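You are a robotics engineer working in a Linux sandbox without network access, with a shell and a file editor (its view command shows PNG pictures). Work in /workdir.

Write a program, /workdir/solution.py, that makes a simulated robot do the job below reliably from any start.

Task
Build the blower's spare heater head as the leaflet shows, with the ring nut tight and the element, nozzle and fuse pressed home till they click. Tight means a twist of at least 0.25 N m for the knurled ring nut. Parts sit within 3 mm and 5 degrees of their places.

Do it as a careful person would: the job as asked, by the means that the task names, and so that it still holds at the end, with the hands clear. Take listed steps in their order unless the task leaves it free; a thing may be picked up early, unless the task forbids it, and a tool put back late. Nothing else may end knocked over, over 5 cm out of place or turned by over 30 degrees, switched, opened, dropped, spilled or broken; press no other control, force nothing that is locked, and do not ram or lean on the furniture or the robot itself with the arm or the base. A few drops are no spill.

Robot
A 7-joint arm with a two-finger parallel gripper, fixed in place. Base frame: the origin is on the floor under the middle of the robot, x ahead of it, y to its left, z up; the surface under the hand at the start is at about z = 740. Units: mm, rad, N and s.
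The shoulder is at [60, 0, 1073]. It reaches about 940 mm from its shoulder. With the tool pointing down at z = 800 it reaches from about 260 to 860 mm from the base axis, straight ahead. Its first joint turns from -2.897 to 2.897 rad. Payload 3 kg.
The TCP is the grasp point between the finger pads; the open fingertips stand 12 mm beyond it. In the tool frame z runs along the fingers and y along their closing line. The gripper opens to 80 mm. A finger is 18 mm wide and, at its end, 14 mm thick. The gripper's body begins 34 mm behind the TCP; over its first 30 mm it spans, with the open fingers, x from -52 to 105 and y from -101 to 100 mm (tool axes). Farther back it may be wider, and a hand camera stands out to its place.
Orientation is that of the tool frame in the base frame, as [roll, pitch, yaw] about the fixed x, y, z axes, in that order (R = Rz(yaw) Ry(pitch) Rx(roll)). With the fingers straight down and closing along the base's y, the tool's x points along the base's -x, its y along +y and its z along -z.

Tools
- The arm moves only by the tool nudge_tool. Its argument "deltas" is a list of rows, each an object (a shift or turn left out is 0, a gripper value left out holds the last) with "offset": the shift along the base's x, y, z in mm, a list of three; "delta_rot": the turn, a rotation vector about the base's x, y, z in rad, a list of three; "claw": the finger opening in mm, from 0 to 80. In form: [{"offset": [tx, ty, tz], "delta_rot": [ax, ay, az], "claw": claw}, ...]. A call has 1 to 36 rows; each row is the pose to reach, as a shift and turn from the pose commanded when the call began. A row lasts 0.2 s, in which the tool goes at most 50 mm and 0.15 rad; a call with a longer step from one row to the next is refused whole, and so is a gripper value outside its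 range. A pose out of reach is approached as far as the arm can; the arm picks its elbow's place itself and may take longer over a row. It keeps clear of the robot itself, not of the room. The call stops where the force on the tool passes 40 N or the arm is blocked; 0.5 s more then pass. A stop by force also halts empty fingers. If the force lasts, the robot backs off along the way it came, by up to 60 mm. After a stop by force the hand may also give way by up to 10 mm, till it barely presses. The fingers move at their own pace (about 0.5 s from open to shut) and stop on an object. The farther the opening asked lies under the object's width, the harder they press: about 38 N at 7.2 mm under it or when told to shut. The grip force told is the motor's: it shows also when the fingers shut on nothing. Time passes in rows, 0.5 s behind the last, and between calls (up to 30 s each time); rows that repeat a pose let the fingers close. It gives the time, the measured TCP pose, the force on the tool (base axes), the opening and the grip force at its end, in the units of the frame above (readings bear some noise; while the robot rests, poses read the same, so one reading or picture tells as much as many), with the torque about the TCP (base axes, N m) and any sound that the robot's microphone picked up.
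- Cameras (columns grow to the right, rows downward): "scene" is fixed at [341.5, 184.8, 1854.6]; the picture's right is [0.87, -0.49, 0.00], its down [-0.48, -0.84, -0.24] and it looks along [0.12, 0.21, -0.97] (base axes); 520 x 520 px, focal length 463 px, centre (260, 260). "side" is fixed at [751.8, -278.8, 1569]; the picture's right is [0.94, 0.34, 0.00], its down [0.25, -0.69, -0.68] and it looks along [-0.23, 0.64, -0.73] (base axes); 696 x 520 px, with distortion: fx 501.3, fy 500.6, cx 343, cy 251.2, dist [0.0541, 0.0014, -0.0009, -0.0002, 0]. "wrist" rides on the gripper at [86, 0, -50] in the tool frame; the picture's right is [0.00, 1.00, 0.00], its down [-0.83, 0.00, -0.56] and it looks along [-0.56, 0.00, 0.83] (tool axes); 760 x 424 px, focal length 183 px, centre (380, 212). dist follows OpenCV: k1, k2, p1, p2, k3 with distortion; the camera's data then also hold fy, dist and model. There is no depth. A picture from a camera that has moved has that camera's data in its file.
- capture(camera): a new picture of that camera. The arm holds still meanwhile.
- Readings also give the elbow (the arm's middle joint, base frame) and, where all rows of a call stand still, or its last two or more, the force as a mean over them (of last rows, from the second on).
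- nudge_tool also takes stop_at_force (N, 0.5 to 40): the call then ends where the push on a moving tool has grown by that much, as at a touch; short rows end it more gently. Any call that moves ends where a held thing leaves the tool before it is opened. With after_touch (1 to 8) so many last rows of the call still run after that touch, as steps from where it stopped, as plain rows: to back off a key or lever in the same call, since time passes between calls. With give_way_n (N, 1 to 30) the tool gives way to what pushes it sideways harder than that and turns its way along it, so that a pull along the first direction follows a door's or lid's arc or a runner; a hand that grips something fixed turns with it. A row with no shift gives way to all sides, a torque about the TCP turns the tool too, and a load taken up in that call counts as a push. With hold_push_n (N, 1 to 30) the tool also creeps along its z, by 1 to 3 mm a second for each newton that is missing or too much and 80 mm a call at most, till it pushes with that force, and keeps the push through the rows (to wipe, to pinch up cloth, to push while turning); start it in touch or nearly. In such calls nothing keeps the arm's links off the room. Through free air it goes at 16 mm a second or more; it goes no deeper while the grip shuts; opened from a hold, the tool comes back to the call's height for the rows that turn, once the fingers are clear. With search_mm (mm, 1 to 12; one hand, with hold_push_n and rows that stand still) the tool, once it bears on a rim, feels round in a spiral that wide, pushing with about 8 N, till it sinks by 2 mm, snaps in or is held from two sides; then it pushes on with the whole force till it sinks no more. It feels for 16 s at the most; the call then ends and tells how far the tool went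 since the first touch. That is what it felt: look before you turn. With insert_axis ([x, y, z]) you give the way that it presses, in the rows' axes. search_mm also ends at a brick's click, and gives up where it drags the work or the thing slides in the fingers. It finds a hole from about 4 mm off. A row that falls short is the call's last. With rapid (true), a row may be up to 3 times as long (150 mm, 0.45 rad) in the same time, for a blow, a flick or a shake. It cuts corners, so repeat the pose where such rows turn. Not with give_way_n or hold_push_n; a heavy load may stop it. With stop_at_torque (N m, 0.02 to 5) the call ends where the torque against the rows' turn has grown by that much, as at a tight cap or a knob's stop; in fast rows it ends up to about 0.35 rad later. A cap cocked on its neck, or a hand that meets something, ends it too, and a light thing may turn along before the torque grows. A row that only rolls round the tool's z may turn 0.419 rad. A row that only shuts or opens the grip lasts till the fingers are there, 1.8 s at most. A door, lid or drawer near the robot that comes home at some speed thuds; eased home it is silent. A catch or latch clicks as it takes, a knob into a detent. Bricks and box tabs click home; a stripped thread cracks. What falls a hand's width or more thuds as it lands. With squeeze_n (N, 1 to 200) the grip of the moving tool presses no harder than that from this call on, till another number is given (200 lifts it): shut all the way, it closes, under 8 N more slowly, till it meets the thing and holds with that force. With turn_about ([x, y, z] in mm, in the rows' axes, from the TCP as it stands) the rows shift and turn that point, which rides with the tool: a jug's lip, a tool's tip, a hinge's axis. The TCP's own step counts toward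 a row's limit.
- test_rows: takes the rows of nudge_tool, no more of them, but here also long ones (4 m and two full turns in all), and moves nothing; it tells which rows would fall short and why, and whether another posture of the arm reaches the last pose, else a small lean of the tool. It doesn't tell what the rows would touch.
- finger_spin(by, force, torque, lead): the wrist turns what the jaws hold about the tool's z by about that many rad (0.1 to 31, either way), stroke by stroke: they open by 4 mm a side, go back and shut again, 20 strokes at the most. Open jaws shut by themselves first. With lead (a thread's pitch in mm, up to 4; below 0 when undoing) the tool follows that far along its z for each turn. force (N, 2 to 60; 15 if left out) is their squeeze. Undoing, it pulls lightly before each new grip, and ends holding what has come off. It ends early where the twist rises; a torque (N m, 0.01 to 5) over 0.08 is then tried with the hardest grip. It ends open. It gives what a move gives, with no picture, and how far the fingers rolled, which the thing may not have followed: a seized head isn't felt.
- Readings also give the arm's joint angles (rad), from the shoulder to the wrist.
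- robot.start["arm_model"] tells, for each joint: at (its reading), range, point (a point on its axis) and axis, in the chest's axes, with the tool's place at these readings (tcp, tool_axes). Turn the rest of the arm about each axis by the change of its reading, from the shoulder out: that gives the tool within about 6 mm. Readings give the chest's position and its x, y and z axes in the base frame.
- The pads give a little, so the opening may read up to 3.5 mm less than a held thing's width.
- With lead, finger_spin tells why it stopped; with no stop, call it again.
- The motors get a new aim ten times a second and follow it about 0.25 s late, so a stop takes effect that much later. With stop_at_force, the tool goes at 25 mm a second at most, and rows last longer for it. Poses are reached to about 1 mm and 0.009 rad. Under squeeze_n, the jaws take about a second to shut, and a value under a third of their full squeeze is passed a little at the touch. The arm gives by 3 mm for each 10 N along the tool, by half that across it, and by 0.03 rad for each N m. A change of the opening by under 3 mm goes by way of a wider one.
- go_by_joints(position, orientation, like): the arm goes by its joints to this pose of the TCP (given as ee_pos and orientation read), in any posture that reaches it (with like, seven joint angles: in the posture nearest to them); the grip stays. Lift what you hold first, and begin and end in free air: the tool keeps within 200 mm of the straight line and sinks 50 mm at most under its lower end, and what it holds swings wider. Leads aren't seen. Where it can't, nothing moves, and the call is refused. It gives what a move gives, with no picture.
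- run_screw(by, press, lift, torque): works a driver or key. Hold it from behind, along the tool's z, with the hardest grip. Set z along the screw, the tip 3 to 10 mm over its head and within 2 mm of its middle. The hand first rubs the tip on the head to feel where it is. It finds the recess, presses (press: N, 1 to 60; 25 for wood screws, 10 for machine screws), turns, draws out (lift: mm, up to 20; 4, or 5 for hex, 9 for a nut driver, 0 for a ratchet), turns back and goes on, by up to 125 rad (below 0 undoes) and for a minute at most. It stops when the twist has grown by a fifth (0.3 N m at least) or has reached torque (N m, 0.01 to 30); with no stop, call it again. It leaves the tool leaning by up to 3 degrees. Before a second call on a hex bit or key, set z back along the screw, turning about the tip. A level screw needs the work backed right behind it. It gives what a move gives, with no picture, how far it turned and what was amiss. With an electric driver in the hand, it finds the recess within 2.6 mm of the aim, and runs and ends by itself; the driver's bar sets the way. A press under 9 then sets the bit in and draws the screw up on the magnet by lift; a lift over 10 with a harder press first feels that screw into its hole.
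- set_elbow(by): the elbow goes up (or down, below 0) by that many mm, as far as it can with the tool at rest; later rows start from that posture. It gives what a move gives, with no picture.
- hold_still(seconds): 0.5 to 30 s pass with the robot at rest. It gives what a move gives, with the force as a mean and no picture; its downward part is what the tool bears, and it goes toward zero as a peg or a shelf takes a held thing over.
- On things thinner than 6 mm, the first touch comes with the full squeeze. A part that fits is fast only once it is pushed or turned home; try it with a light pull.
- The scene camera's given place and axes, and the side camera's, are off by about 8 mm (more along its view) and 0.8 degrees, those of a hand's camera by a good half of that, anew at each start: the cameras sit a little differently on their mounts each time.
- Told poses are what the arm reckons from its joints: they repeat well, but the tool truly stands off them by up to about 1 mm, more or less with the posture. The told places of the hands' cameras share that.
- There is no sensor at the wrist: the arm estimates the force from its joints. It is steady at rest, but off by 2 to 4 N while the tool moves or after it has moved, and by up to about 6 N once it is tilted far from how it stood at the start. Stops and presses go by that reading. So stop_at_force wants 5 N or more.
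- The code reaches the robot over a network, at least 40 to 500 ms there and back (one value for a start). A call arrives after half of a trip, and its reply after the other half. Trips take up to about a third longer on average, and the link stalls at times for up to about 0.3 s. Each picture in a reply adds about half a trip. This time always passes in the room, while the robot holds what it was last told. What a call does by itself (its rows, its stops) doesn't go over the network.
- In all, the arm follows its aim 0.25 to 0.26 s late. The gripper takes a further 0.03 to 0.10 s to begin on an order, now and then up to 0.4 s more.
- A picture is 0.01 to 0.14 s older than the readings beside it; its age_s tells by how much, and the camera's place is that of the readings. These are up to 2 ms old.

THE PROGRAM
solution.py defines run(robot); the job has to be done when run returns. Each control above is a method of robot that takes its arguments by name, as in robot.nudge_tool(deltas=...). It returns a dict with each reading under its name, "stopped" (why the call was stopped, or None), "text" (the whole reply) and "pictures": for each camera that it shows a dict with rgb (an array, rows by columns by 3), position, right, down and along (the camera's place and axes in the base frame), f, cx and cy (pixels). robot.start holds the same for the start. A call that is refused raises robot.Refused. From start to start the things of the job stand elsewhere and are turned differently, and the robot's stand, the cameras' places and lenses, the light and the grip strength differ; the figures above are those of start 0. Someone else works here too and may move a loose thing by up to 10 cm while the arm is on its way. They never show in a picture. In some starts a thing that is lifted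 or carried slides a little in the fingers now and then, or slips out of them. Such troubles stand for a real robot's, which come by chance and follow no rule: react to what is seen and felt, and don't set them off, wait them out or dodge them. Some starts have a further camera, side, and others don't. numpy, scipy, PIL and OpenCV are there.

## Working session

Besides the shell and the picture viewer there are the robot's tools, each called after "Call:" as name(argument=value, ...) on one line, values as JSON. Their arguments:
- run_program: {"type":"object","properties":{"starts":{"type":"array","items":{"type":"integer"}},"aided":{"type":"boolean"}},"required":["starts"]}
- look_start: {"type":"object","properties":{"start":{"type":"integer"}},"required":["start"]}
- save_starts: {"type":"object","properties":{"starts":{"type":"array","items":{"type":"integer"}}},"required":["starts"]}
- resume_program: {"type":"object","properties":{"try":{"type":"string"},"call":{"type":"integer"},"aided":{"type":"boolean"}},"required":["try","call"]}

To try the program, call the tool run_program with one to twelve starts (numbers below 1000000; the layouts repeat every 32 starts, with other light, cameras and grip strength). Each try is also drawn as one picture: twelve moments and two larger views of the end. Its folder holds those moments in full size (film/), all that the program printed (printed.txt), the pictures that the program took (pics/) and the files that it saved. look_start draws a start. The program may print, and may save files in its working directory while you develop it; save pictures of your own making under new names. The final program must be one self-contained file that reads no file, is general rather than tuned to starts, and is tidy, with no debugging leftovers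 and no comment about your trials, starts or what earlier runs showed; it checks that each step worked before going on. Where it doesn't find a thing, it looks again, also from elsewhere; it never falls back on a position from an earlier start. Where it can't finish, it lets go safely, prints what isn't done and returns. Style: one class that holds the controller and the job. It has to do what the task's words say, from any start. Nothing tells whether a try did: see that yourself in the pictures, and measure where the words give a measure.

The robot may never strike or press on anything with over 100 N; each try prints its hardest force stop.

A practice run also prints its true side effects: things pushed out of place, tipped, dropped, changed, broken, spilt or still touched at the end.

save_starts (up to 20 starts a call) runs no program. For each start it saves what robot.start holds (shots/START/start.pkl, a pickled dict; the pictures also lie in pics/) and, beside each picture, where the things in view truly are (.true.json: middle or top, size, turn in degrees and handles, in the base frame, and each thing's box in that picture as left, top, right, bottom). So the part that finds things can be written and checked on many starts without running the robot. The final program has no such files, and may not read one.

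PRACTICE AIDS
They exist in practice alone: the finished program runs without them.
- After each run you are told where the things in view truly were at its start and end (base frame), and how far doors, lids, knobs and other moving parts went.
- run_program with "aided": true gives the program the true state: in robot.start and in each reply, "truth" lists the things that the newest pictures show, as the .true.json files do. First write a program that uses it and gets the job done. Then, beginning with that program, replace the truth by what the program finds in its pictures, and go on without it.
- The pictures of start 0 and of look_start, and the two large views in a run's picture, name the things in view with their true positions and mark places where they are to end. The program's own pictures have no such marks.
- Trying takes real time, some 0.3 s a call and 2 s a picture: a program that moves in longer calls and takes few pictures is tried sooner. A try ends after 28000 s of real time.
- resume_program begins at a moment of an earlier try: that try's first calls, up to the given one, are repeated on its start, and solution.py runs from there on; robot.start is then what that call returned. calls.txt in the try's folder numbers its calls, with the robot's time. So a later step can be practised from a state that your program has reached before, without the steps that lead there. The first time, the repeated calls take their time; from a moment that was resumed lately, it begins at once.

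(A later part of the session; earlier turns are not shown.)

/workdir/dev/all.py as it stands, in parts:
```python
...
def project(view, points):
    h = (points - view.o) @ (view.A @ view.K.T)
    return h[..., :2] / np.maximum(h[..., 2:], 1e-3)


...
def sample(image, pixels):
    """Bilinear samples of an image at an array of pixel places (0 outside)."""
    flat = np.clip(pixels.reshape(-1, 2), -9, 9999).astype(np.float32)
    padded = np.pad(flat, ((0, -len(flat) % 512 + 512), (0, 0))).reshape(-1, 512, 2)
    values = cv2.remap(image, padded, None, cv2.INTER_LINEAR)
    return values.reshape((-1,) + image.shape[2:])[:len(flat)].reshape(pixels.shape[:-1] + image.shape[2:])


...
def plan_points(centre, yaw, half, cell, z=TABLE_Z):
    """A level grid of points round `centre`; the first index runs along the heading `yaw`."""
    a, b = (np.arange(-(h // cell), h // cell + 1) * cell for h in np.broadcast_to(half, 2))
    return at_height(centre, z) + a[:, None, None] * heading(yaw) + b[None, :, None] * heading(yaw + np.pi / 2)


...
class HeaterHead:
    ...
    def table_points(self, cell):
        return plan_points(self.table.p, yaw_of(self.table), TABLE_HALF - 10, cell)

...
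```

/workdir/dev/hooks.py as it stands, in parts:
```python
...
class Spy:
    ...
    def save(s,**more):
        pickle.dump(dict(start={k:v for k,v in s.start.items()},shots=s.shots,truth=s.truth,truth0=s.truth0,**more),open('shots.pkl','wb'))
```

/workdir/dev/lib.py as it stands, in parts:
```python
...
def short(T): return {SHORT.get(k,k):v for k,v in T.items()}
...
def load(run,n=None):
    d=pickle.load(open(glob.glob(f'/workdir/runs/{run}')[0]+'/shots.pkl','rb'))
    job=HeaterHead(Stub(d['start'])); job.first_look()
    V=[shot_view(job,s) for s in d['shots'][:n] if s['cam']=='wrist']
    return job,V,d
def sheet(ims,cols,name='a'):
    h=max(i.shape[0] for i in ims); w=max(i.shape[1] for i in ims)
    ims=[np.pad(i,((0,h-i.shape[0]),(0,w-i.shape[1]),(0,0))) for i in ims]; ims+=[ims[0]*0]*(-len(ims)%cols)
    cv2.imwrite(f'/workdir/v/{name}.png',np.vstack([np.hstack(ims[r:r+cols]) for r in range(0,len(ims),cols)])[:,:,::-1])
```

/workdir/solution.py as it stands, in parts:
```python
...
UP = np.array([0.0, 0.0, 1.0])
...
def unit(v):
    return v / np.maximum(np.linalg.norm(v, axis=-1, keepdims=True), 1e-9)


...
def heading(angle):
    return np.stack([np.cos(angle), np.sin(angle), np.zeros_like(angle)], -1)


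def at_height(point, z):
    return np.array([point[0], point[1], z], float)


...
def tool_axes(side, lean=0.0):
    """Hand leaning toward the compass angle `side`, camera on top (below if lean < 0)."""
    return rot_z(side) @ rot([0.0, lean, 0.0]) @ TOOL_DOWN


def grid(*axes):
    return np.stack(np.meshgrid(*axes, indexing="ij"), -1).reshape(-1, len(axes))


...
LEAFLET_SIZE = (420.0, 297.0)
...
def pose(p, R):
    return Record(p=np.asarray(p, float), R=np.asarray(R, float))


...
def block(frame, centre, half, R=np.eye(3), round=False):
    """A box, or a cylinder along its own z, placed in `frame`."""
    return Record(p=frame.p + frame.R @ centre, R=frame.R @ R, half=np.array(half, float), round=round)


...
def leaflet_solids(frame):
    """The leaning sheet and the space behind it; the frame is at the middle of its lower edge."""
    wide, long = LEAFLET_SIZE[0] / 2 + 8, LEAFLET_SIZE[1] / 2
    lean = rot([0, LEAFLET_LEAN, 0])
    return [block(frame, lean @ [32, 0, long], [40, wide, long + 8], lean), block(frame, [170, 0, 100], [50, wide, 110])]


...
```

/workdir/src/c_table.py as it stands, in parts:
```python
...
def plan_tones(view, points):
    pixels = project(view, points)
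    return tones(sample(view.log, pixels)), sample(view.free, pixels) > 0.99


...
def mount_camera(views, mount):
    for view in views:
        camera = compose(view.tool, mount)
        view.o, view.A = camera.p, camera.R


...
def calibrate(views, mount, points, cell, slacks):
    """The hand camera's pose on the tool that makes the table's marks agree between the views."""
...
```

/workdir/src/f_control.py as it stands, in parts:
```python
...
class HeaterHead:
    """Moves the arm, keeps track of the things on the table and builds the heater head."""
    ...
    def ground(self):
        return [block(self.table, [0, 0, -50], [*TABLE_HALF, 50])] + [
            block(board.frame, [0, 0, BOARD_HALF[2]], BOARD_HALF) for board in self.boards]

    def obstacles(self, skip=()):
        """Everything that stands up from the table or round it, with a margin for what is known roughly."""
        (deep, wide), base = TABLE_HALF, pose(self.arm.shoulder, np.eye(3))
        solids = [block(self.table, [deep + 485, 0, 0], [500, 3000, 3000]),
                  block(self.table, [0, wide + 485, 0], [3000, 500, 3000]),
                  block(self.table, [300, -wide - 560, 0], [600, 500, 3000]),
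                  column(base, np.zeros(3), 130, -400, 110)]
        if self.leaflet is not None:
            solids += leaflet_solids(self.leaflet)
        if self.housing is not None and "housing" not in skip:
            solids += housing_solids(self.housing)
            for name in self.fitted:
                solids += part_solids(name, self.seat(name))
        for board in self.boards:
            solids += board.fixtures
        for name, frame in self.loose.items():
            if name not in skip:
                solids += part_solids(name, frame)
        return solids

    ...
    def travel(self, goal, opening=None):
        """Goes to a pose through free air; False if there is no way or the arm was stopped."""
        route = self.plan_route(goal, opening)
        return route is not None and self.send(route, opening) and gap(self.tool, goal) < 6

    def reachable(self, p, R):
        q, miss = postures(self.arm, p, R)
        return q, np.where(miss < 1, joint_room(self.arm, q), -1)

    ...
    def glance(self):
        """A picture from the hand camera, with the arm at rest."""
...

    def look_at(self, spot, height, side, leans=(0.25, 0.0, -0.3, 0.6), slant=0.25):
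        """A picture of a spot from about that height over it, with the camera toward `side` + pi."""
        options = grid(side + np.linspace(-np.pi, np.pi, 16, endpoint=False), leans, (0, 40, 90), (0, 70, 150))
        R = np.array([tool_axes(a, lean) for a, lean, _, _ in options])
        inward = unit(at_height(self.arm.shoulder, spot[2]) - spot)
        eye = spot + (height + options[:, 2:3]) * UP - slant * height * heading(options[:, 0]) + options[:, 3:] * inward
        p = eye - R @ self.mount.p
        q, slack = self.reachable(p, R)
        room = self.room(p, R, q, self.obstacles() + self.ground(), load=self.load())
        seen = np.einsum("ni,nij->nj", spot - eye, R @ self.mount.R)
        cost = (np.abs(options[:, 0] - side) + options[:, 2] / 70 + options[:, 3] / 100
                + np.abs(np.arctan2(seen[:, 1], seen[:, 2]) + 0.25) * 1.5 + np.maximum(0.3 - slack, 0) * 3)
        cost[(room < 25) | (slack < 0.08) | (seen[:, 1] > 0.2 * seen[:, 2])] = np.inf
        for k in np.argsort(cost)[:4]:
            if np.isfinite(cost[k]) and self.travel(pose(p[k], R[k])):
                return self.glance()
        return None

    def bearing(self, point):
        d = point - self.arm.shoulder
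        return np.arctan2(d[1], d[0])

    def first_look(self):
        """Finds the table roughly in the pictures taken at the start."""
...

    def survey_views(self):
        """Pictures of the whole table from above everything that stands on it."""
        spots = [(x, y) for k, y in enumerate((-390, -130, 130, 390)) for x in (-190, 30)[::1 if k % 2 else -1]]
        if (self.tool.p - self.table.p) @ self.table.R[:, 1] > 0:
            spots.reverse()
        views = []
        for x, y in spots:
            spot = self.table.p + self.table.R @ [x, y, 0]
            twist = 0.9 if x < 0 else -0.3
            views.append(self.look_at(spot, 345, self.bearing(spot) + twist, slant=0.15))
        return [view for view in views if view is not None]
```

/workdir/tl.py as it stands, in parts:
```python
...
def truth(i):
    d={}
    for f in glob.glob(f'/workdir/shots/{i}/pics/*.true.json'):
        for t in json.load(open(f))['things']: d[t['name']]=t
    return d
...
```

```bash
cd /workdir; cat tl.py; cat dev/base2.py | head -150; python3 - <<'E'
exec(open('/workdir/dev/lib.py').read())
job,V,d=load('018_start2')
for k,v in short(d['truth']).items(): print(k,v)
sheet([v.rgb for v in V],2)
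E
```

```text
import json,glob,pickle,numpy as np
def truth(i):
    d={}
    for f in glob.glob(f'/workdir/shots/{i}/pics/*.true.json'):
        for t in json.load(open(f))['things']: d[t['name']]=t
    return d
def start(i): return pickle.load(open(f'/workdir/shots/{i}/start.pkl','rb'))
import cv2
def proj(pic,P):
    P=np.asarray(P,float); d=P-pic['position']
    z=d@pic['along']; x=d@pic['right']/z; y=d@pic['down']/z
    if 'dist' in pic:
        k1,k2,p1,p2,k3=pic['dist']; r=x*x+y*y; q=1+k1*r+k2*r*r+k3*r**3
        x,y=x*q+2*p1*x*y+p2*(r+2*x*x),y*q+p1*(r+2*y*y)+2*p2*x*y
    return np.stack([pic['cx']+pic['f']*x,pic['cy']+pic.get('fy',pic['f'])*y],-1)
def ray(pic,u,v):
    return pic['along']+pic['right']*(u-pic['cx'])/pic['f']+pic['down']*(v-pic['cy'])/pic.get('fy',pic['f'])
def back(pic,u,v,z=740):
    d=ray(pic,u,v); return pic['position']+d*(z-pic['position'][2])/d[2]
import numpy as np, cv2, pickle, time
from scipy.spatial.transform import Rotation as Rot
DOWN=np.diag([-1.,1,-1])
def Rz(a): return Rot.from_rotvec([0,0,a]).as_matrix()
def rv(v): return Rot.from_rotvec(v).as_matrix()
def ori(az,pitch=0,roll=0): return Rz(az)@rv([0,-pitch,0])@Rz(roll)@DOWN
def split(R,p):
    z=R[:,2]; ax=np.cross([0,0,-1.],z); n=np.linalg.norm(ax)
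    sw=ax/max(n,1e-9)*np.arctan2(n,-z[2]); M=rv(-sw)@R@DOWN
    az=np.arctan2(p[1],p[0]-60); psi=np.arctan2(M[1,0],M[0,0])
    return sw,az+(psi-az+2.36)%(2*np.pi)-2.36
STD=('clock','ee_pos','orientation','wrist_force','ft_torque','width','gripper_force','joint angles','elbow','joints allow','chest ','mean force','stops so far')
class B:
    def __init__(s,robot):
        s.r=robot; s.last=robot.start; s.truth={}
        s.take(robot.start)
        if 'ee_pos' not in robot.start: s.still(0.5)
        s.shots=[]; s.cp,s.cR=s.p,s.R
    def take(s,o):
        if 'ee_pos' in o:
            s.last=o
            s.p=np.array(o['ee_pos'],float); s.R=Rot.from_euler('xyz',o['orientation']).as_matrix()
            ex=[l for l in o['text'].split('\n') if not l.startswith(STD)]
            if ex: print('   >>',ex)
        for t in o.get('truth',[]) or []: s.truth[t['name'].split()[-1]]=t
        return o
    def send(s,poses,claw=None,**kw):
        rows=[dict(offset=(p-s.cp).tolist(),delta_rot=Rot.from_matrix(R@s.cR.T).as_rotvec().tolist()) for p,R in poses]
        if claw is not None:
            for r in rows: r['claw']=claw
        o=s.take(s.r.nudge_tool(deltas=rows,**kw))
        if o['stopped'] or 'out of reach' in o['text']:
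            P=[(s.cp,s.cR)]+list(poses); best=1e9
            for (p0,R0),(p1,R1) in zip(P,P[1:]):
                w=Rot.from_matrix(R1@R0.T).as_rotvec()
                for t in np.linspace(0,1,21):
                    p=p0+(p1-p0)*t; R=rv(w*t)@R0
                    d=np.linalg.norm(p-s.p)+100*Rot.from_matrix(R@s.R.T).magnitude()
                    if d<best: best=d; b=p,R
            s.cp,s.cR=b
        else: s.cp,s.cR=poses[-1]
        return o
    def line(s,p,R,step=40,turn=0.12):
        d=np.array(p)-s.cp; s0,a0=split(s.cR,s.cp); s1,a1=split(R,p)
        n=int(max(1,np.ceil(np.linalg.norm(d)/step),np.ceil((np.linalg.norm(s1-s0)+abs(a1-a0))/turn)))
        return [(s.cp+d*t,rv(s0+(s1-s0)*t)@Rz(a0+(a1-a0)*t)@DOWN) for t in np.arange(1,n+1)/n]
    def go(s,p,R=None,claw=None,step=40,turn=0.12,hold=1,**kw):
        R=s.cR if R is None else R; p=np.array(p,float)
        P=s.line(p,R,step,turn); P+=[P[-1]]*hold
        for i in range(0,len(P),36):
            o=s.send(P[i:i+36],claw,**kw)
            if o['stopped']: break
        return o
    def joints(s,p,R,like=None):
        kw={} if like is None else dict(like=list(like))
        o=s.take(s.r.go_by_joints(position=list(map(float,p)),orientation=Rot.from_matrix(R).as_euler('xyz').tolist(),**kw)); s.cp,s.cR=np.array(p,float),R
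        return o
    def grip(s,w,n=2,**kw): return s.take(s.r.nudge_tool(deltas=[dict(claw=w)]*n,**kw))
    def still(s,t=0.6): return s.take(s.r.hold_still(seconds=t))
    def cap(s,cam='wrist',tag=''):
        o=s.take(s.r.capture(camera=cam)); pic=o['pictures'][cam]
        s.shots.append(dict(pic=pic,p=s.p.copy(),R=s.R.copy(),tag=tag,cam=cam,width=s.last.get('width'),truth=dict(s.truth)))
        return pic
    def save(s): pickle.dump(dict(shots=s.shots,truth=s.truth),open('shots.pkl','wb'))
    def tr(s,*names):
        print('     T',' | '.join(f"{n} {s.truth[n]['centre']} y{s.truth[n]['yaw']} t{s.truth[n]['tilt']} {s.truth[n]['foot_top_z']}" for n in names))
    def J(s): print('     J',s.last['joint angles'],s.last['elbow'])
    def show(s,tag=''):
        o=s.last
        print(tag,'t',o.get('clock'),'p',np.round(s.p,1),'err',np.round(s.p-s.cp,1),np.round(Rot.from_matrix(s.R@s.cR.T).as_rotvec(),3),'F',o.get('wrist_force'),'T',o.get('ft_torque'),'w',o.get('width'),'g',o.get('gripper_force'))
housing {'name': 'heater housing', 'centre': [601.0, 425.0, 778.0], 'size': [150.0, 130.0, 76.0], 'yaw': 44.0, 'tilt': 0, 'foot_top_z': [740.0, 816.0]}
sleeve {'name': 'mica sleeve', 'centre': [244.0, 744.0, 794.0], 'size': [33.0, 33.0, 91.0], 'yaw': -92.0, 'tilt': 0, 'foot_top_z': [749.0, 840.0]}
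disc {'name': 'diffuser disc', 'centre': [303.0, 566.0, 755.0], 'size': [32.0, 32.0, 12.0], 'yaw': -160.0, 'tilt': 0, 'foot_top_z': [749.0, 761.0]}
guard {'name': 'ribbed guard', 'centre': [648.0, 314.0, 769.0], 'size': [49.0, 49.0, 121.0], 'yaw': -134.0, 'tilt': 85, 'foot_top_z': [734.0, 804.0]}
element {'name': 'heating element', 'centre': [385.0, 671.0, 810.0], 'size': [26.0, 26.0, 118.0], 'yaw': -57.0, 'tilt': 0, 'foot_top_z': [751.0, 869.0]}
nut {'name': 'knurled ring nut', 'centre': [593.0, 233.0, 750.0], 'size': [58.0, 58.0, 21.0], 'yaw': -159.0, 'tilt': 0, 'foot_top_z': [740.0, 761.0]}
nozzle {'name': 'copper nozzle', 'centre': [491.0, 287.0, 766.0], 'size': [47.0, 47.0, 52.0], 'yaw': 127.0, 'tilt': 0, 'foot_top_z': [740.0, 792.0]}
fuse {'name': 'thermal fuse', 'centre': [643.0, 95.0, 760.0], 'size': [16.0, 16.0, 40.0], 'yaw': -113.0, 'tilt': 0, 'foot_top_z': [740.0, 780.0]}
eboard {'name': 'element board', 'centre': [320.0, 688.0, 757.0], 'size': [200.0, 180.0, 35.0], 'yaw': -57.0, 'tilt': 0, 'foot_top_z': [740.0, 775.0]}
leaflet {'name': 'heater leaflet', 'centre': [555.0, 834.0, 873.0], 'size': [420.0, 193.0, 265.0], 'yaw': -45.0, 'tilt': 0, 'foot_top_z': [740.0, 1005.0]}
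gboard {'name': 'guard board', 'centre': [762.0, 154.0, 755.0], 'size': [200.0, 180.0, 31.0], 'yaw': -45.0, 'tilt': 0, 'foot_top_z': [740.0, 771.0]}
```

View /workdir/v/a.png

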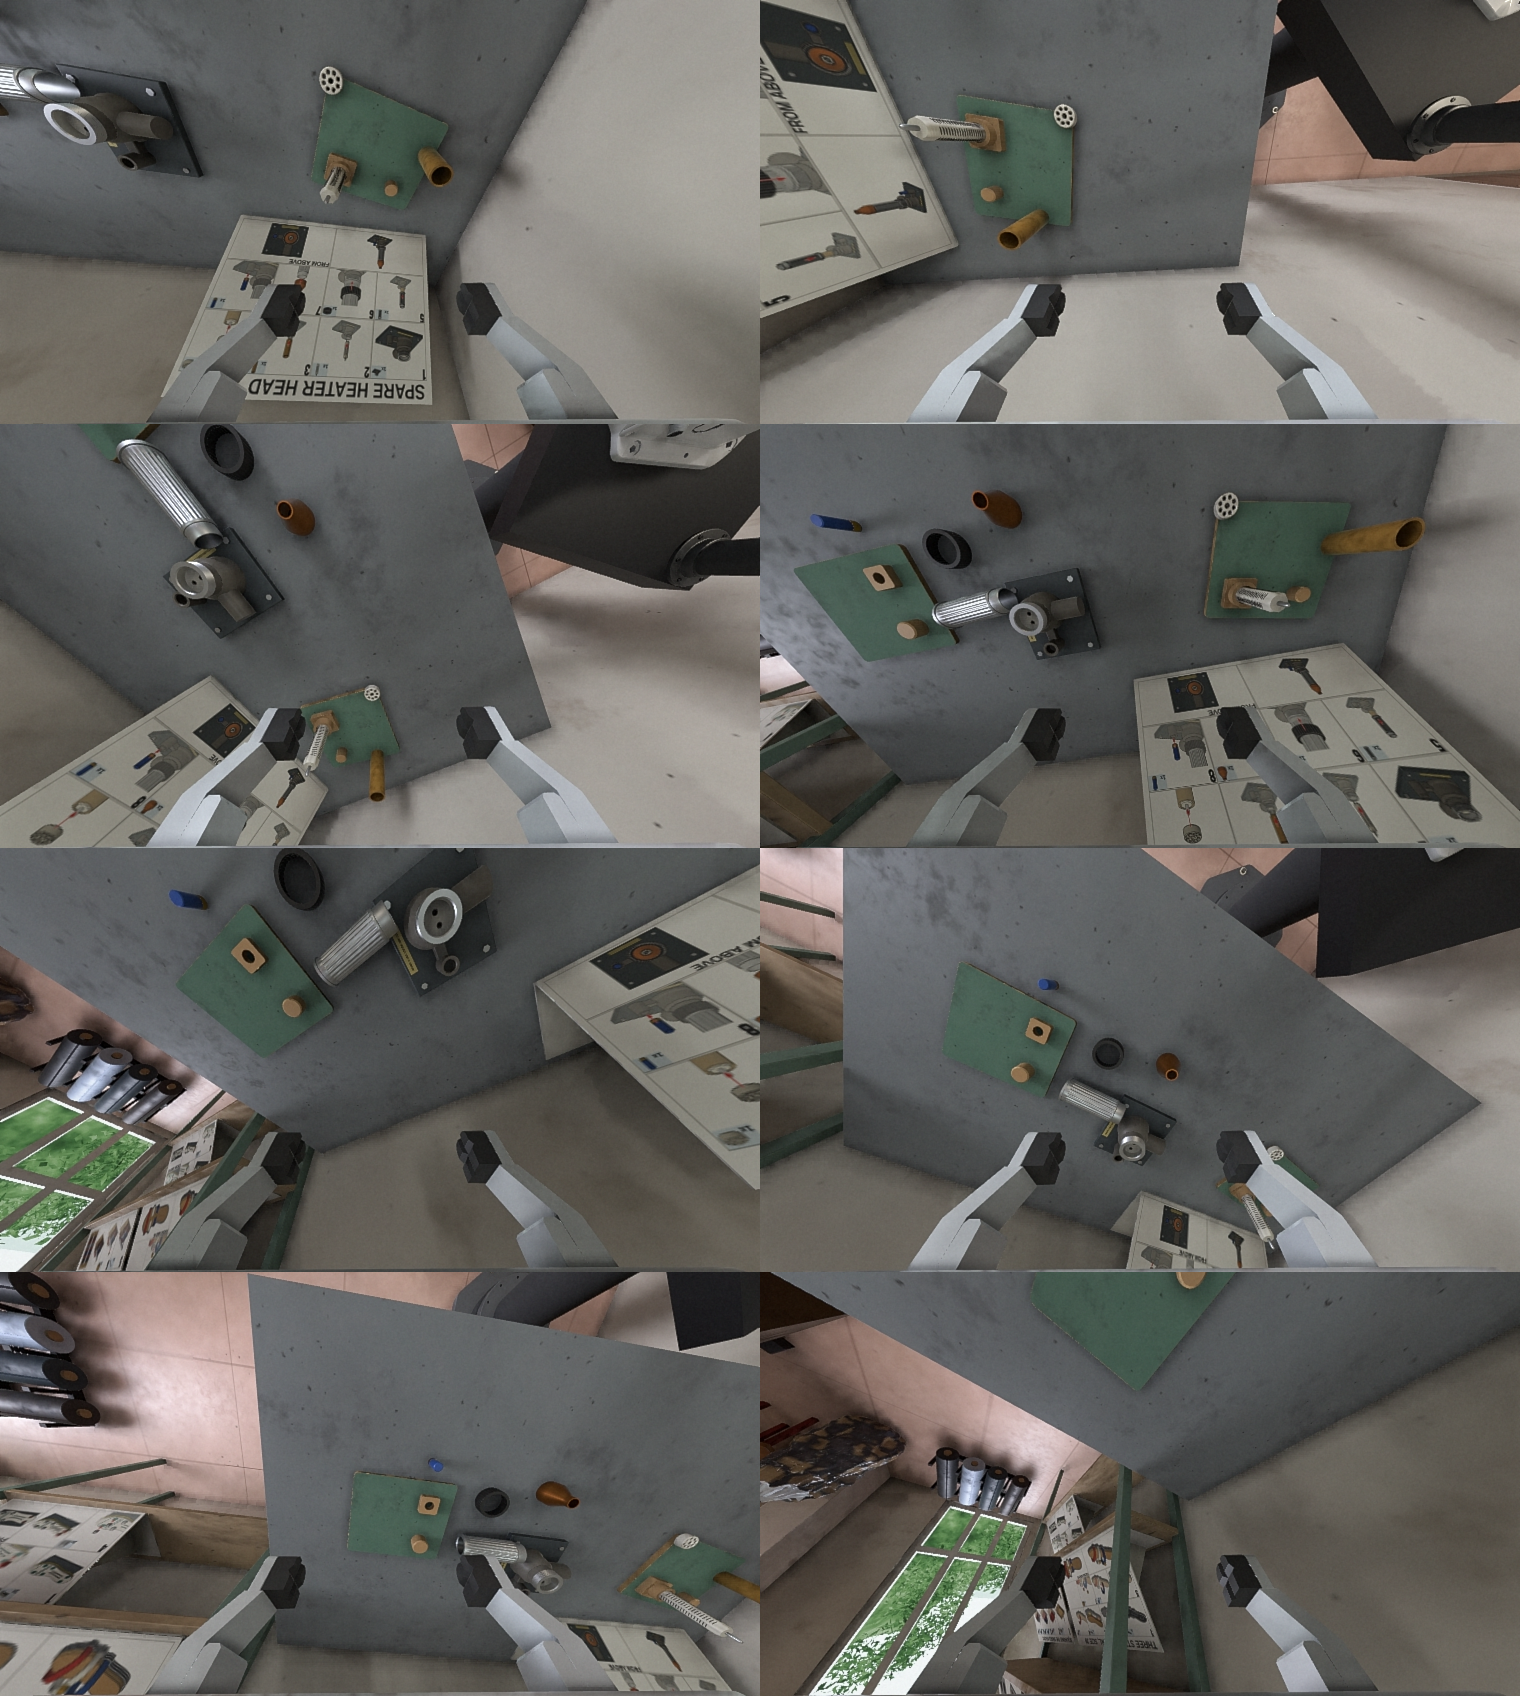

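```bash
cd /workdir; python3 - <<'E'
import re
s=open('src/f_control.py').read()
a=s.index('    def look_at('); b=s.index('    def bearing(')
s=s[:a]+'''    def look_at(self, spot, height, side, slant=0.25):
        """A picture of a spot from about that height over it, with the camera toward `side` + pi."""
        options = grid(side + np.linspace(-np.pi, np.pi, 16, endpoint=False), (-0.25, 0.0, 0.25, 0.5),
                       (0, 30, 70, 140), (0, 70, 150))
        R = np.array([tool_axes(a, lean) for a, lean, _, _ in options])
        inward = unit(at_height(self.arm.shoulder, spot[2]) - spot)
        eye = spot + (height + options[:, 2:3]) * UP - slant * height * heading(options[:, 0]) + options[:, 3:] * inward
        p = eye - R @ self.mount.p
        q, slack = self.reachable(p, R)
        room = self.room(p, R, q, self.obstacles() + self.ground(), load=self.load())
        seen = np.einsum("ni,nij->nj", spot - eye, R @ self.mount.R)
        below = np.arctan2(seen[:, 1], seen[:, 2])
        cost = (np.abs(options[:, 0] - side) + options[:, 2] / 70 + options[:, 3] / 100
                + 2 * np.abs(below + 0.15) + 3 * np.maximum(0.3 - slack, 0))
        cost[(room < 20) | (slack < 0.08) | (np.abs(below + 0.2) > 0.4)] = np.inf
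        for k in np.argsort(cost)[:4]:
            if np.isfinite(cost[k]) and self.travel(pose(p[k], R[k])):
                return self.glance()
        return None

'''+s[b:]
a=s.index('    def survey_views(')
s=s[:a]+'''    def survey_views(self):
        """Pictures of the whole table from above everything that stands on it."""
        across = np.array([-390, -130, 130, 390]) * -np.sign((self.tool.p - self.table.p) @ self.table.R[:, 1] + 0.1)
        views = []
        for x, y, twist in [(-200, y, 0.5) for y in across] + [(20, y, 2.5) for y in across[::-1]]:
            spot = self.table.p + self.table.R @ [x, y, 0]
            views.append(self.look_at(spot, 350, self.bearing(spot) + twist, slant=0.1))
        return [view for view in views if view is not None]
'''
s=s.replace('''        if self.leaflet is not None:
            solids += leaflet_solids(self.leaflet)
''','''        if self.leaflet is None:
            solids.append(block(self.table, [0, 0, 0], [deep, wide, LEAFLET_SIZE[1] * 0.89]))
        else:
            solids += leaflet_solids(self.leaflet)
''')
open('src/f_control.py','w').write(s)
E
cat > dev/s1.py <<'E'
def run(robot):
    spy=Spy(robot); job=HeaterHead(spy)
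    job.first_look()
    V=job.survey_views()
    print(len(V),spy.last['clock'],[int(v.o[2]-740) for v in V])
    spy.save()
E
cat src/[a-f]_*.py dev/hooks.py dev/s1.py > solution.py; time python3 dev/fake.py 12 13 14 15 16 24 29
```

```text
8 25.399999999999963 [380, 380, 380, 380, 380, 380, 380, 380]
8 27.999999999999954 [380, 380, 380, 380, 380, 380, 380, 380]
8 27.399999999999956 [380, 380, 380, 380, 380, 380, 380, 380]
8 27.999999999999954 [380, 380, 380, 380, 380, 380, 380, 380]
8 25.99999999999996 [380, 380, 380, 380, 380, 380, 380, 380]
8 29.599999999999948 [380, 380, 380, 350, 420, 380, 380, 380]
8 28.79999999999995 [380, 380, 380, 380, 380, 380, 380, 380]
real	0m18.785s
user	0m18.422s
sys	0m0.556s
```

Call:
run_program(starts=[12,13,14,15,16,17,18,19,20,21])

```text
start 12: the program ran to its end; ended at 33 s after 24 calls; force stops 0; side effects: none; picture: runs/019_start12/film.png
truly, at the start (base frame, mm): heater housing middle [653.0, 228.0, 778.0], turned 146.0 degrees; mica sleeve middle [507.0, 426.0, 785.0], turned 97.0 degrees; diffuser disc middle [509.0, 365.0, 746.0], turned 134.0 degrees; ribbed guard middle [418.0, 20.0, 800.0], turned -88.0 degrees; heating element middle [640.0, 515.0, 810.0], turned -99.0 degrees; knurled ring nut middle [495.0, 68.0, 750.0], turned 110.0 degrees; copper nozzle middle [831.0, -269.0, 766.0], turned 113.0 degrees; thermal fuse middle [511.0, -145.0, 769.0], turned 52.0 degrees; guard board middle [598.0, -152.0, 755.0], turned -90.0 degrees
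truly, at the end (base frame, mm): heater housing middle [653.0, 228.0, 778.0], turned 146.0 degrees; mica sleeve middle [507.0, 426.0, 785.0], turned 97.0 degrees; diffuser disc middle [509.0, 365.0, 746.0], turned 134.0 degrees; ribbed guard middle [418.0, 20.0, 800.0], turned -88.0 degrees; heating element middle [640.0, 515.0, 810.0], turned -99.0 degrees; knurled ring nut middle [495.0, 68.0, 750.0], turned 110.0 degrees; copper nozzle middle [831.0, -269.0, 766.0], turned 113.0 degrees; thermal fuse middle [511.0, -145.0, 769.0], turned 52.0 degrees; guard board middle [598.0, -152.0, 755.0], turned -90.0 degrees
8 32.6 [379, 379, 380, 379, 380, 379, 380, 380]

start 13: the program ran to its end; ended at 44 s after 24 calls; force stops 0; side effects: none; picture: runs/019_start13/film.png
truly, at the start (base frame, mm): heater housing middle [668.0, 178.0, 778.0], turned 1.0 degrees; mica sleeve middle [460.0, 463.0, 785.0], turned -105.0 degrees; diffuser disc middle [586.0, 426.0, 752.0], turned 7.0 degrees; ribbed guard middle [525.0, 53.0, 800.0], turned 173.0 degrees; heating element middle [654.0, 480.0, 810.0], turned -91.0 degrees; knurled ring nut middle [733.0, -114.0, 750.0], turned 85.0 degrees; copper nozzle middle [748.0, -270.0, 766.0], turned 14.0 degrees; thermal fuse middle [737.0, 14.0, 760.0], turned 34.0 degrees; element board middle [611.0, 531.0, 757.0], turned -91.0 degrees
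truly, at the end (base frame, mm): heater housing middle [668.0, 178.0, 778.0], turned 1.0 degrees; mica sleeve middle [460.0, 463.0, 785.0], turned -105.0 degrees; diffuser disc middle [586.0, 426.0, 752.0], turned 7.0 degrees; ribbed guard middle [525.0, 53.0, 800.0], turned 173.0 degrees; heating element middle [654.0, 480.0, 810.0], turned -91.0 degrees; knurled ring nut middle [733.0, -114.0, 750.0], turned 85.0 degrees; copper nozzle middle [748.0, -270.0, 766.0], turned 14.0 degrees; thermal fuse middle [737.0, 14.0, 760.0], turned 34.0 degrees; element board middle [611.0, 531.0, 757.0], turned -91.0 degrees; heater leaflet middle [906.0, 410.0, 873.0], turned -83.0 degrees
8 42.8 [379, 379, 380, 379, 380, 379, 379, 379]

start 14: the program ran to its end; ended at 35 s after 24 calls; force stops 0; side effects: none; picture: runs/019_start14/film.png
truly, at the start (base frame, mm): heater housing middle [465.0, 84.0, 778.0], turned 40.0 degrees; mica sleeve middle [676.0, 35.0, 785.0], turned -148.0 degrees; diffuser disc middle [694.0, 222.0, 746.0], turned -22.0 degrees; ribbed guard middle [418.0, -218.0, 800.0], turned 139.0 degrees; heating element middle [661.0, 366.0, 810.0], turned -97.0 degrees; knurled ring nut middle [568.0, -387.0, 759.0], turned -68.0 degrees; copper nozzle middle [722.0, -458.0, 766.0], turned 36.0 degrees; thermal fuse middle [707.0, -62.0, 760.0], turned 103.0 degrees; element board middle [622.0, 421.0, 757.0], turned -97.0 degrees
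truly, at the end (base frame, mm): heater housing middle [465.0, 84.0, 778.0], turned 40.0 degrees; mica sleeve middle [676.0, 35.0, 785.0], turned -148.0 degrees; diffuser disc middle [694.0, 222.0, 746.0], turned -22.0 degrees; ribbed guard middle [418.0, -218.0, 800.0], turned 139.0 degrees; heating element middle [661.0, 366.0, 810.0], turned -97.0 degrees; knurled ring nut middle [568.0, -387.0, 759.0], turned -68.0 degrees; copper nozzle middle [722.0, -458.0, 766.0], turned 36.0 degrees; thermal fuse middle [707.0, -62.0, 760.0], turned 103.0 degrees; element board middle [622.0, 421.0, 757.0], turned -97.0 degrees; heater leaflet middle [880.0, 225.0, 873.0], turned -86.0 degrees
8 34.8 [379, 380, 380, 379, 379, 380, 380, 379]

start 15: the program ran to its end; ended at 43 s after 24 calls; force stops 0; side effects: none; picture: runs/019_start15/film.png
truly, at the start (base frame, mm): heater housing middle [538.0, -66.0, 778.0], turned 104.0 degrees; mica sleeve middle [574.0, 187.0, 785.0], turned 42.0 degrees; diffuser disc middle [555.0, 95.0, 746.0], turned -131.0 degrees; ribbed guard middle [718.0, -22.0, 800.0], turned 0.0 degrees; heating element middle [609.0, 306.0, 810.0], turned -90.0 degrees; knurled ring nut middle [497.0, -334.0, 757.0], turned -69.0 degrees; copper nozzle middle [588.0, -376.0, 775.0], turned -103.0 degrees; thermal fuse middle [790.0, -301.0, 760.0], turned 137.0 degrees
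truly, at the end (base frame, mm): heater housing middle [538.0, -66.0, 778.0], turned 104.0 degrees; mica sleeve middle [574.0, 187.0, 785.0], turned 42.0 degrees; diffuser disc middle [555.0, 95.0, 746.0], turned -131.0 degrees; ribbed guard middle [718.0, -22.0, 800.0], turned 0.0 degrees; heating element middle [609.0, 306.0, 810.0], turned -90.0 degrees; knurled ring nut middle [497.0, -334.0, 757.0], turned -69.0 degrees; copper nozzle middle [588.0, -376.0, 775.0], turned -103.0 degrees; thermal fuse middle [790.0, -301.0, 760.0], turned 137.0 degrees; element board middle [564.0, 356.0, 757.0], turned -90.0 degrees; heater leaflet middle [867.0, 288.0, 873.0], turned -95.0 degrees
8 42.4 [379, 380, 380, 380, 379, 380, 379, 379]

start 16: the program ran to its end; ended at 37 s after 24 calls; force stops 0; side effects: none; picture: runs/019_start16/film.png
truly, at the start (base frame, mm): heater housing middle [478.0, 539.0, 778.0], turned 133.0 degrees; mica sleeve middle [287.0, 786.0, 757.0], turned -60.0 degrees; diffuser disc middle [352.0, 607.0, 746.0], turned -42.0 degrees; ribbed guard middle [351.0, 366.0, 800.0], turned 23.0 degrees; heating element middle [228.0, 687.0, 810.0], turned -60.0 degrees; knurled ring nut middle [526.0, 137.0, 750.0], turned 39.0 degrees; copper nozzle middle [629.0, 411.0, 766.0], turned -117.0 degrees; thermal fuse middle [811.0, 346.0, 760.0], turned 22.0 degrees; guard board middle [672.0, 245.0, 755.0], turned -45.0 degrees
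truly, at the end (base frame, mm): heater housing middle [478.0, 539.0, 778.0], turned 133.0 degrees; mica sleeve middle [287.0, 786.0, 757.0], turned -60.0 degrees; diffuser disc middle [352.0, 607.0, 746.0], turned -42.0 degrees; ribbed guard middle [351.0, 366.0, 800.0], turned 23.0 degrees; heating element middle [228.0, 687.0, 810.0], turned -60.0 degrees; knurled ring nut middle [526.0, 137.0, 750.0], turned 39.0 degrees; copper nozzle middle [629.0, 411.0, 766.0], turned -117.0 degrees; thermal fuse middle [811.0, 346.0, 760.0], turned 22.0 degrees; guard board middle [672.0, 245.0, 755.0], turned -45.0 degrees
8 36.6 [379, 380, 379, 380, 379, 380, 380, 380]

start 17: the program ran to its end; ended at 46 s after 24 calls; force stops 0; side effects: none; picture: runs/019_start17/film.png
truly, at the start (base frame, mm): heater housing middle [476.0, 528.0, 778.0], turned 120.0 degrees; mica sleeve middle [432.0, 786.0, 785.0], turned 166.0 degrees; diffuser disc middle [417.0, 697.0, 746.0], turned -17.0 degrees; ribbed guard middle [610.0, 424.0, 800.0], turned -57.0 degrees; heating element middle [263.0, 740.0, 810.0], turned -58.0 degrees; knurled ring nut middle [774.0, 487.0, 750.0], turned 48.0 degrees; copper nozzle middle [798.0, 231.0, 772.0], turned -149.0 degrees; thermal fuse middle [622.0, 493.0, 760.0], turned 170.0 degrees
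truly, at the end (base frame, mm): heater housing middle [476.0, 528.0, 778.0], turned 120.0 degrees; mica sleeve middle [432.0, 786.0, 785.0], turned 166.0 degrees; diffuser disc middle [417.0, 697.0, 746.0], turned -17.0 degrees; ribbed guard middle [610.0, 424.0, 800.0], turned -57.0 degrees; heating element middle [263.0, 740.0, 810.0], turned -58.0 degrees; knurled ring nut middle [774.0, 487.0, 750.0], turned 48.0 degrees; copper nozzle middle [798.0, 231.0, 772.0], turned -149.0 degrees; thermal fuse middle [622.0, 493.0, 760.0], turned 170.0 degrees; element board middle [198.0, 758.0, 757.0], turned -58.0 degrees; heater leaflet middle [474.0, 964.0, 873.0], turned -49.0 degrees
8 45.4 [379, 380, 380, 380, 379, 380, 379, 380]

start 18: the program ran to its end; ended at 39 s after 24 calls; force stops 0; side effects: none; picture: runs/019_start18/film.png
truly, at the start (base frame, mm): heater housing middle [592.0, 481.0, 778.0], turned -46.0 degrees; mica sleeve middle [211.0, 832.0, 757.0], turned -126.0 degrees; diffuser disc middle [507.0, 643.0, 746.0], turned 37.0 degrees; ribbed guard middle [775.0, 137.0, 809.0], turned 31.0 degrees; heating element middle [368.0, 688.0, 810.0], turned -38.0 degrees; knurled ring nut middle [553.0, 316.0, 750.0], turned -18.0 degrees; copper nozzle middle [636.0, 195.0, 771.0], turned -164.0 degrees; thermal fuse middle [702.0, 166.0, 769.0], turned -117.0 degrees; element board middle [301.0, 683.0, 757.0], turned -38.0 degrees
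truly, at the end (base frame, mm): heater housing middle [592.0, 481.0, 778.0], turned -46.0 degrees; mica sleeve middle [211.0, 832.0, 757.0], turned -126.0 degrees; diffuser disc middle [507.0, 643.0, 746.0], turned 37.0 degrees; ribbed guard middle [775.0, 137.0, 809.0], turned 31.0 degrees; heating element middle [368.0, 688.0, 810.0], turned -38.0 degrees; knurled ring nut middle [553.0, 316.0, 750.0], turned -18.0 degrees; copper nozzle middle [636.0, 195.0, 771.0], turned -164.0 degrees; thermal fuse middle [702.0, 166.0, 769.0], turned -117.0 degrees; element board middle [301.0, 683.0, 757.0], turned -38.0 degrees; heater leaflet middle [542.0, 862.0, 873.0], turned -43.0 degrees
8 38.6 [380, 379, 379, 350, 379, 379, 380, 380]

start 19: the program ran to its end; ended at 39 s after 24 calls; force stops 0; side effects: none; picture: runs/019_start19/film.png
truly, at the start (base frame, mm): heater housing middle [648.0, -26.0, 778.0], turned 17.0 degrees; mica sleeve middle [718.0, 495.0, 785.0], turned -80.0 degrees; diffuser disc middle [535.0, 441.0, 755.0], turned 24.0 degrees; ribbed guard middle [631.0, -161.0, 800.0], turned 40.0 degrees; heating element middle [636.0, 337.0, 810.0], turned -86.0 degrees; knurled ring nut middle [418.0, -383.0, 750.0], turned -32.0 degrees; copper nozzle middle [432.0, -62.0, 766.0], turned 148.0 degrees; thermal fuse middle [569.0, -180.0, 748.0], turned 4.0 degrees; guard board middle [598.0, -302.0, 755.0], turned -90.0 degrees
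truly, at the end (base frame, mm): heater housing middle [648.0, -26.0, 778.0], turned 17.0 degrees; mica sleeve middle [718.0, 495.0, 785.0], turned -80.0 degrees; diffuser disc middle [535.0, 441.0, 755.0], turned 24.0 degrees; ribbed guard middle [631.0, -161.0, 800.0], turned 40.0 degrees; heating element middle [636.0, 337.0, 810.0], turned -86.0 degrees; knurled ring nut middle [418.0, -383.0, 750.0], turned -32.0 degrees; copper nozzle middle [432.0, -62.0, 766.0], turned 148.0 degrees; thermal fuse middle [569.0, -180.0, 748.0], turned 4.0 degrees; guard board middle [598.0, -302.0, 755.0], turned -90.0 degrees
8 38.0 [379, 380, 380, 380, 379, 379, 380, 380]

start 20: the program ran to its end; ended at 36 s after 24 calls; force stops 0; side effects: none; picture: runs/019_start20/film.png
truly, at the start (base frame, mm): heater housing middle [629.0, 42.0, 778.0], turned 85.0 degrees; mica sleeve middle [720.0, 341.0, 757.0], turned -109.0 degrees; diffuser disc middle [736.0, 242.0, 746.0], turned -64.0 degrees; ribbed guard middle [532.0, -219.0, 800.0], turned 20.0 degrees; heating element middle [595.0, 340.0, 810.0], turned -73.0 degrees; knurled ring nut middle [659.0, -103.0, 750.0], turned -44.0 degrees; copper nozzle middle [545.0, -413.0, 775.0], turned 119.0 degrees; thermal fuse middle [576.0, -113.0, 760.0], turned -97.0 degrees
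truly, at the end (base frame, mm): heater housing middle [629.0, 42.0, 778.0], turned 85.0 degrees; mica sleeve middle [720.0, 341.0, 757.0], turned -109.0 degrees; diffuser disc middle [736.0, 242.0, 746.0], turned -64.0 degrees; ribbed guard middle [532.0, -219.0, 800.0], turned 20.0 degrees; heating element middle [595.0, 340.0, 810.0], turned -73.0 degrees; knurled ring nut middle [659.0, -103.0, 750.0], turned -44.0 degrees; copper nozzle middle [545.0, -413.0, 775.0], turned 119.0 degrees; thermal fuse middle [576.0, -113.0, 760.0], turned -97.0 degrees; element board middle [538.0, 375.0, 757.0], turned -73.0 degrees; heater leaflet middle [893.0, 309.0, 873.0], turned -89.0 degrees
8 35.7 [380, 379, 379, 380, 379, 380, 380, 380]

start 21: the program ran to its end; ended at 41 s after 24 calls; force stops 0; side effects: none; picture: runs/019_start21/film.png
truly, at the start (base frame, mm): heater housing middle [524.0, -48.0, 778.0], turned -159.0 degrees; mica sleeve middle [555.0, 85.0, 785.0], turned 100.0 degrees; diffuser disc middle [742.0, -64.0, 746.0], turned -110.0 degrees; ribbed guard middle [766.0, -332.0, 800.0], turned -146.0 degrees; heating element middle [616.0, 222.0, 810.0], turned -77.0 degrees; knurled ring nut middle [698.0, -435.0, 757.0], turned -177.0 degrees; copper nozzle middle [779.0, -180.0, 766.0], turned -130.0 degrees; thermal fuse middle [585.0, -364.0, 769.0], turned 10.0 degrees; guard board middle [598.0, -452.0, 755.0], turned -90.0 degrees
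truly, at the end (base frame, mm): heater housing middle [524.0, -48.0, 778.0], turned -159.0 degrees; mica sleeve middle [555.0, 85.0, 785.0], turned 100.0 degrees; diffuser disc middle [742.0, -64.0, 746.0], turned -110.0 degrees; ribbed guard middle [766.0, -332.0, 800.0], turned -146.0 degrees; heating element middle [616.0, 222.0, 810.0], turned -77.0 degrees; knurled ring nut middle [698.0, -435.0, 757.0], turned -177.0 degrees; copper nozzle middle [779.0, -180.0, 766.0], turned -130.0 degrees; thermal fuse middle [585.0, -364.0, 769.0], turned 10.0 degrees; guard board middle [598.0, -452.0, 755.0], turned -90.0 degrees
8 40.4 [379, 379, 380, 380, 380, 379, 380, 380]
```

```bash
cd /workdir; cat >> dev/lib.py <<'E'
def survey_set(i):
    """calibrated survey views of layout i, with truth"""
    import os
    f=f'/workdir/dev/cache_{i}.pkl'
    run=f'018_start{i}' if i<12 else f'019_start{i}'
    job,V,d=load(run)
    if os.path.exists(f): job.mount=pose(*pickle.load(open(f,'rb'))); mount_camera(V,job.mount)
    else:
        job.mount,n=calibrate(V,job.mount,job.table_points(1.5),1.5,(22,5)); print(i,'marks',n); pickle.dump((job.mount.p,job.mount.R),open(f,'wb'))
    T=short(tl.truth(i)); T.update(short(d['truth']))
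    return job,V,T
def crop(v,c,half,size=130,img=None):
    u=project(v,np.array(c,float)); s=half*v.K[0,0]/max((c-v.o)@v.A[:,2],1)
    M=np.array([[size/2/s,0,size/2-u[0]*size/2/s],[0,size/2/s,size/2-u[1]*size/2/s]])
    return cv2.warpAffine(v.rgb if img is None else img,M,(size,size),flags=cv2.INTER_CUBIC),M
def nearest(V,c,n):
    ok=[v for v in V if sample(v.free,project(v,np.array(c,float))[None])[0]>.9]
    return sorted(ok,key=lambda v:np.linalg.norm(v.o-c))[:n]
E
cat > dev/t4.py <<'E'
exec(open('/workdir/dev/lib.py').read())
ims=[]
for i in range(22):
    job,V,T=survey_set(i)
    if i%2==0 and i!=2 or i==21:
        for nm,k,h in (('guard',4,90),('element',2,90),('housing',2,110),('nut',2,60)):
            c=np.array(T[nm]['centre']); ims+=([crop(v,c,h)[0] for v in nearest(V,c,k)]+[np.zeros((130,130,3),np.uint8)]*k)[:k]
sheet(ims,10)
E
python3 dev/t4.py | tr '\n' ';'
```

```text
0 marks 233;1 marks 540;2 marks 307;3 marks 411;4 marks 565;5 marks 552;6 marks 452;7 marks 622;8 marks 500;9 marks 561;10 marks 423;11 marks 457;12 marks 880;13 marks 617;14 marks 879;15 marks 1076;16 marks 1086;17 marks 724;18 marks 892;19 marks 390;20 marks 940;21 marks 1071;
```

View /workdir/v/a.png

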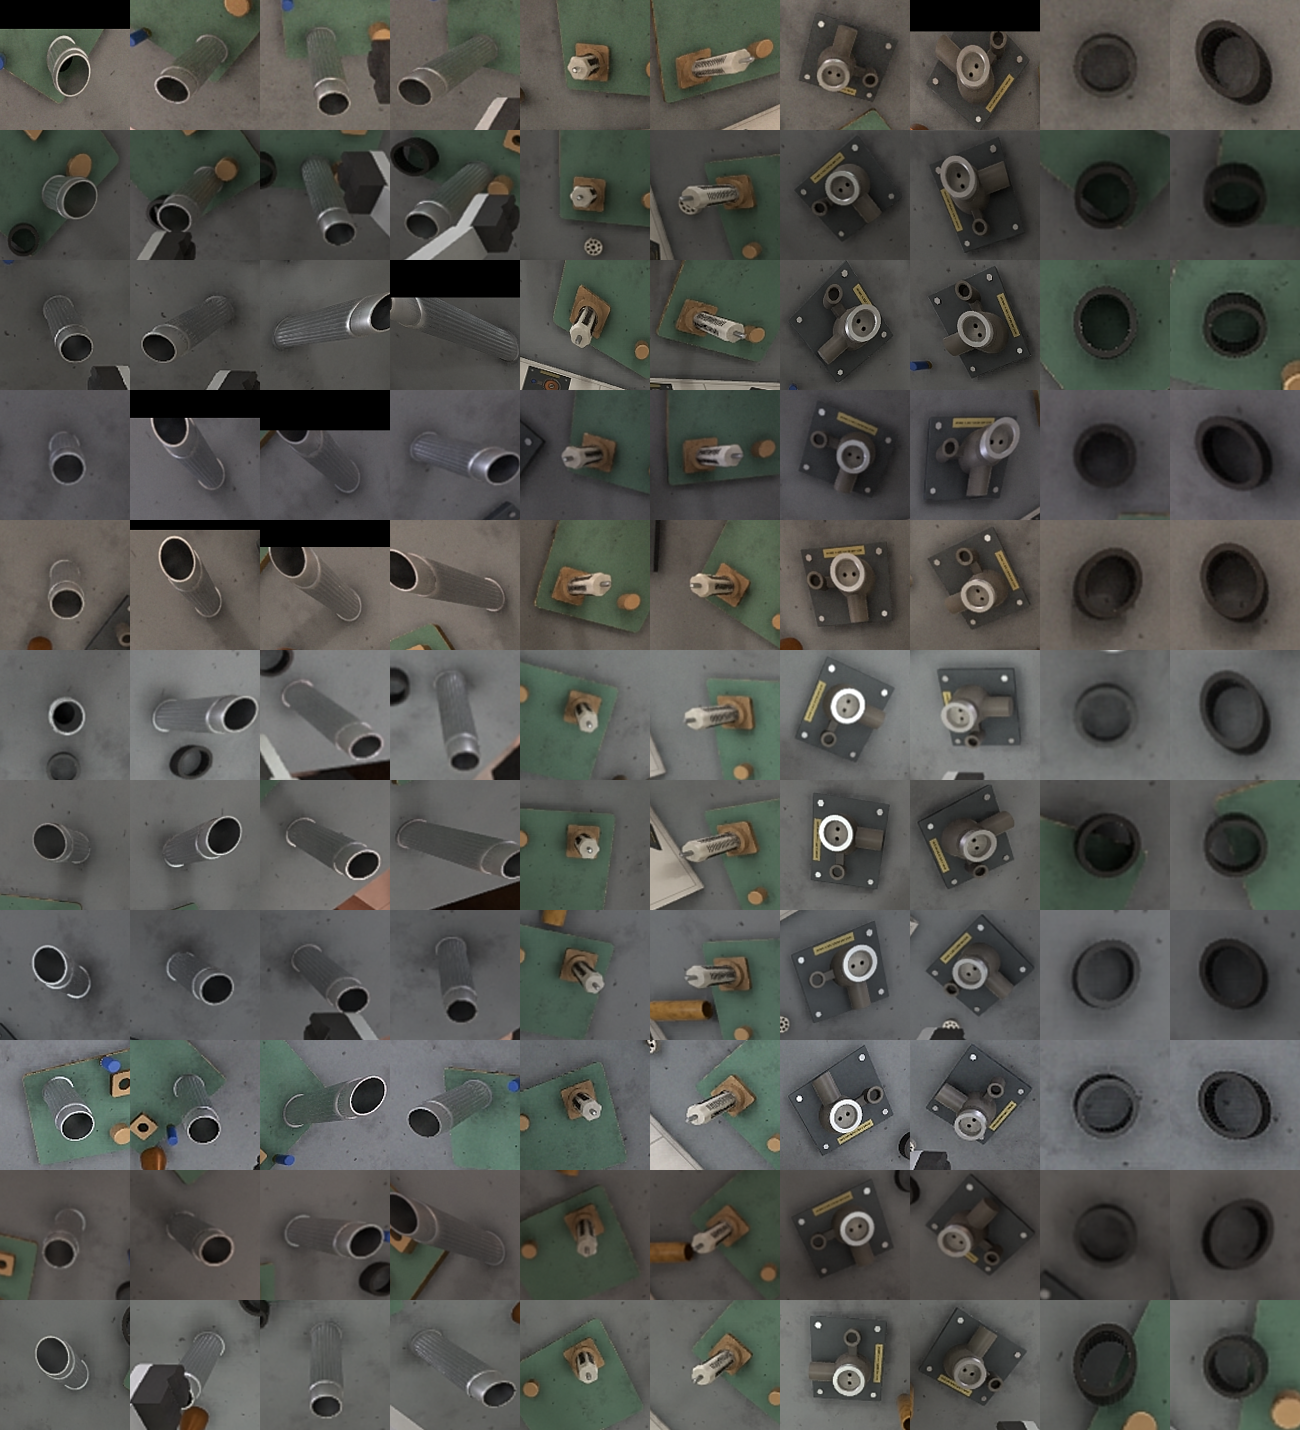

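```bash
cd /workdir; cat > dev/t5.py <<'E'
exec(open('/workdir/dev/lib.py').read())
acc={}
for i in range(22):
    job,V,T=survey_set(i)
    for nm,zs in (('eboard',(749,769,775)),('gboard',(749,765,771)),('housing',(752,786,816))):
        if nm not in T: continue
        c=np.array(T[nm]['centre'])
        for z in zs:
            P=plan_points(c,np.radians(T[nm]['yaw']),110,.5,z)
            for v in V:
                t,seen=plan_tones(v,P); d=c-v.o
                if np.hypot(*d[:2])>-d[2]*.9: continue
                a=acc.setdefault((nm,z),[0,0]); a[0]=a[0]+(t-v.tone)*seen[...,None]; a[1]=a[1]+seen[...,None]
    if 'leaflet' in T:
        c=at_height(T['leaflet']['centre'],740); y=np.radians(T['leaflet']['yaw'])+np.pi/2
        for k,(back,lean) in enumerate(((-96,.565),(-96,.5),(-96,.62))):
            P=c+back*heading(y)+(np.arange(-40,401.)[:,None,None]*1.1*(np.sin(lean)*heading(y)+np.cos(lean)*UP))+np.arange(-220,221.)[None,:,None]*1.1*heading(y+np.pi/2)
            for v in V:
                t,seen=plan_tones(v,P); seen&=np.linalg.norm(P-v.o,axis=2)<600
                a=acc.setdefault(('leaf',k),[0,0]); a[0]=a[0]+(t-v.tone)*seen[...,None]; a[1]=a[1]+seen[...,None]
ims=[]
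for k,(s,n) in sorted(acc.items()):
    t=s/np.maximum(n,1); g=t[...,0]-(t[...,1]+t[...,2])/3
    im=np.clip(120*np.exp(np.stack([g+t[...,1],g,g+t[...,2]],-1)),0,255).astype(np.uint8).copy()
    for a in range(20,441,40): im[a,::4]=im[::4,a]=(255,0,0) if a==220 else (0,0,255)
    ims.append(im)
    if k==('eboard',769): print('wood',t[320+30,310], t[220+2*-50,220])
    if k[0]=='leaf': print(t[60:200,50:390].reshape(-1,3).mean(0))
sheet(ims,3)
E
python3 dev/t5.py
```

```text
wood [-0.07  0.18 -0.24] [-0.18 -0.22 -0.15]
[ 0.28  0.04 -0.06]
[ 0.28  0.04 -0.06]
[ 0.28  0.04 -0.06]
```

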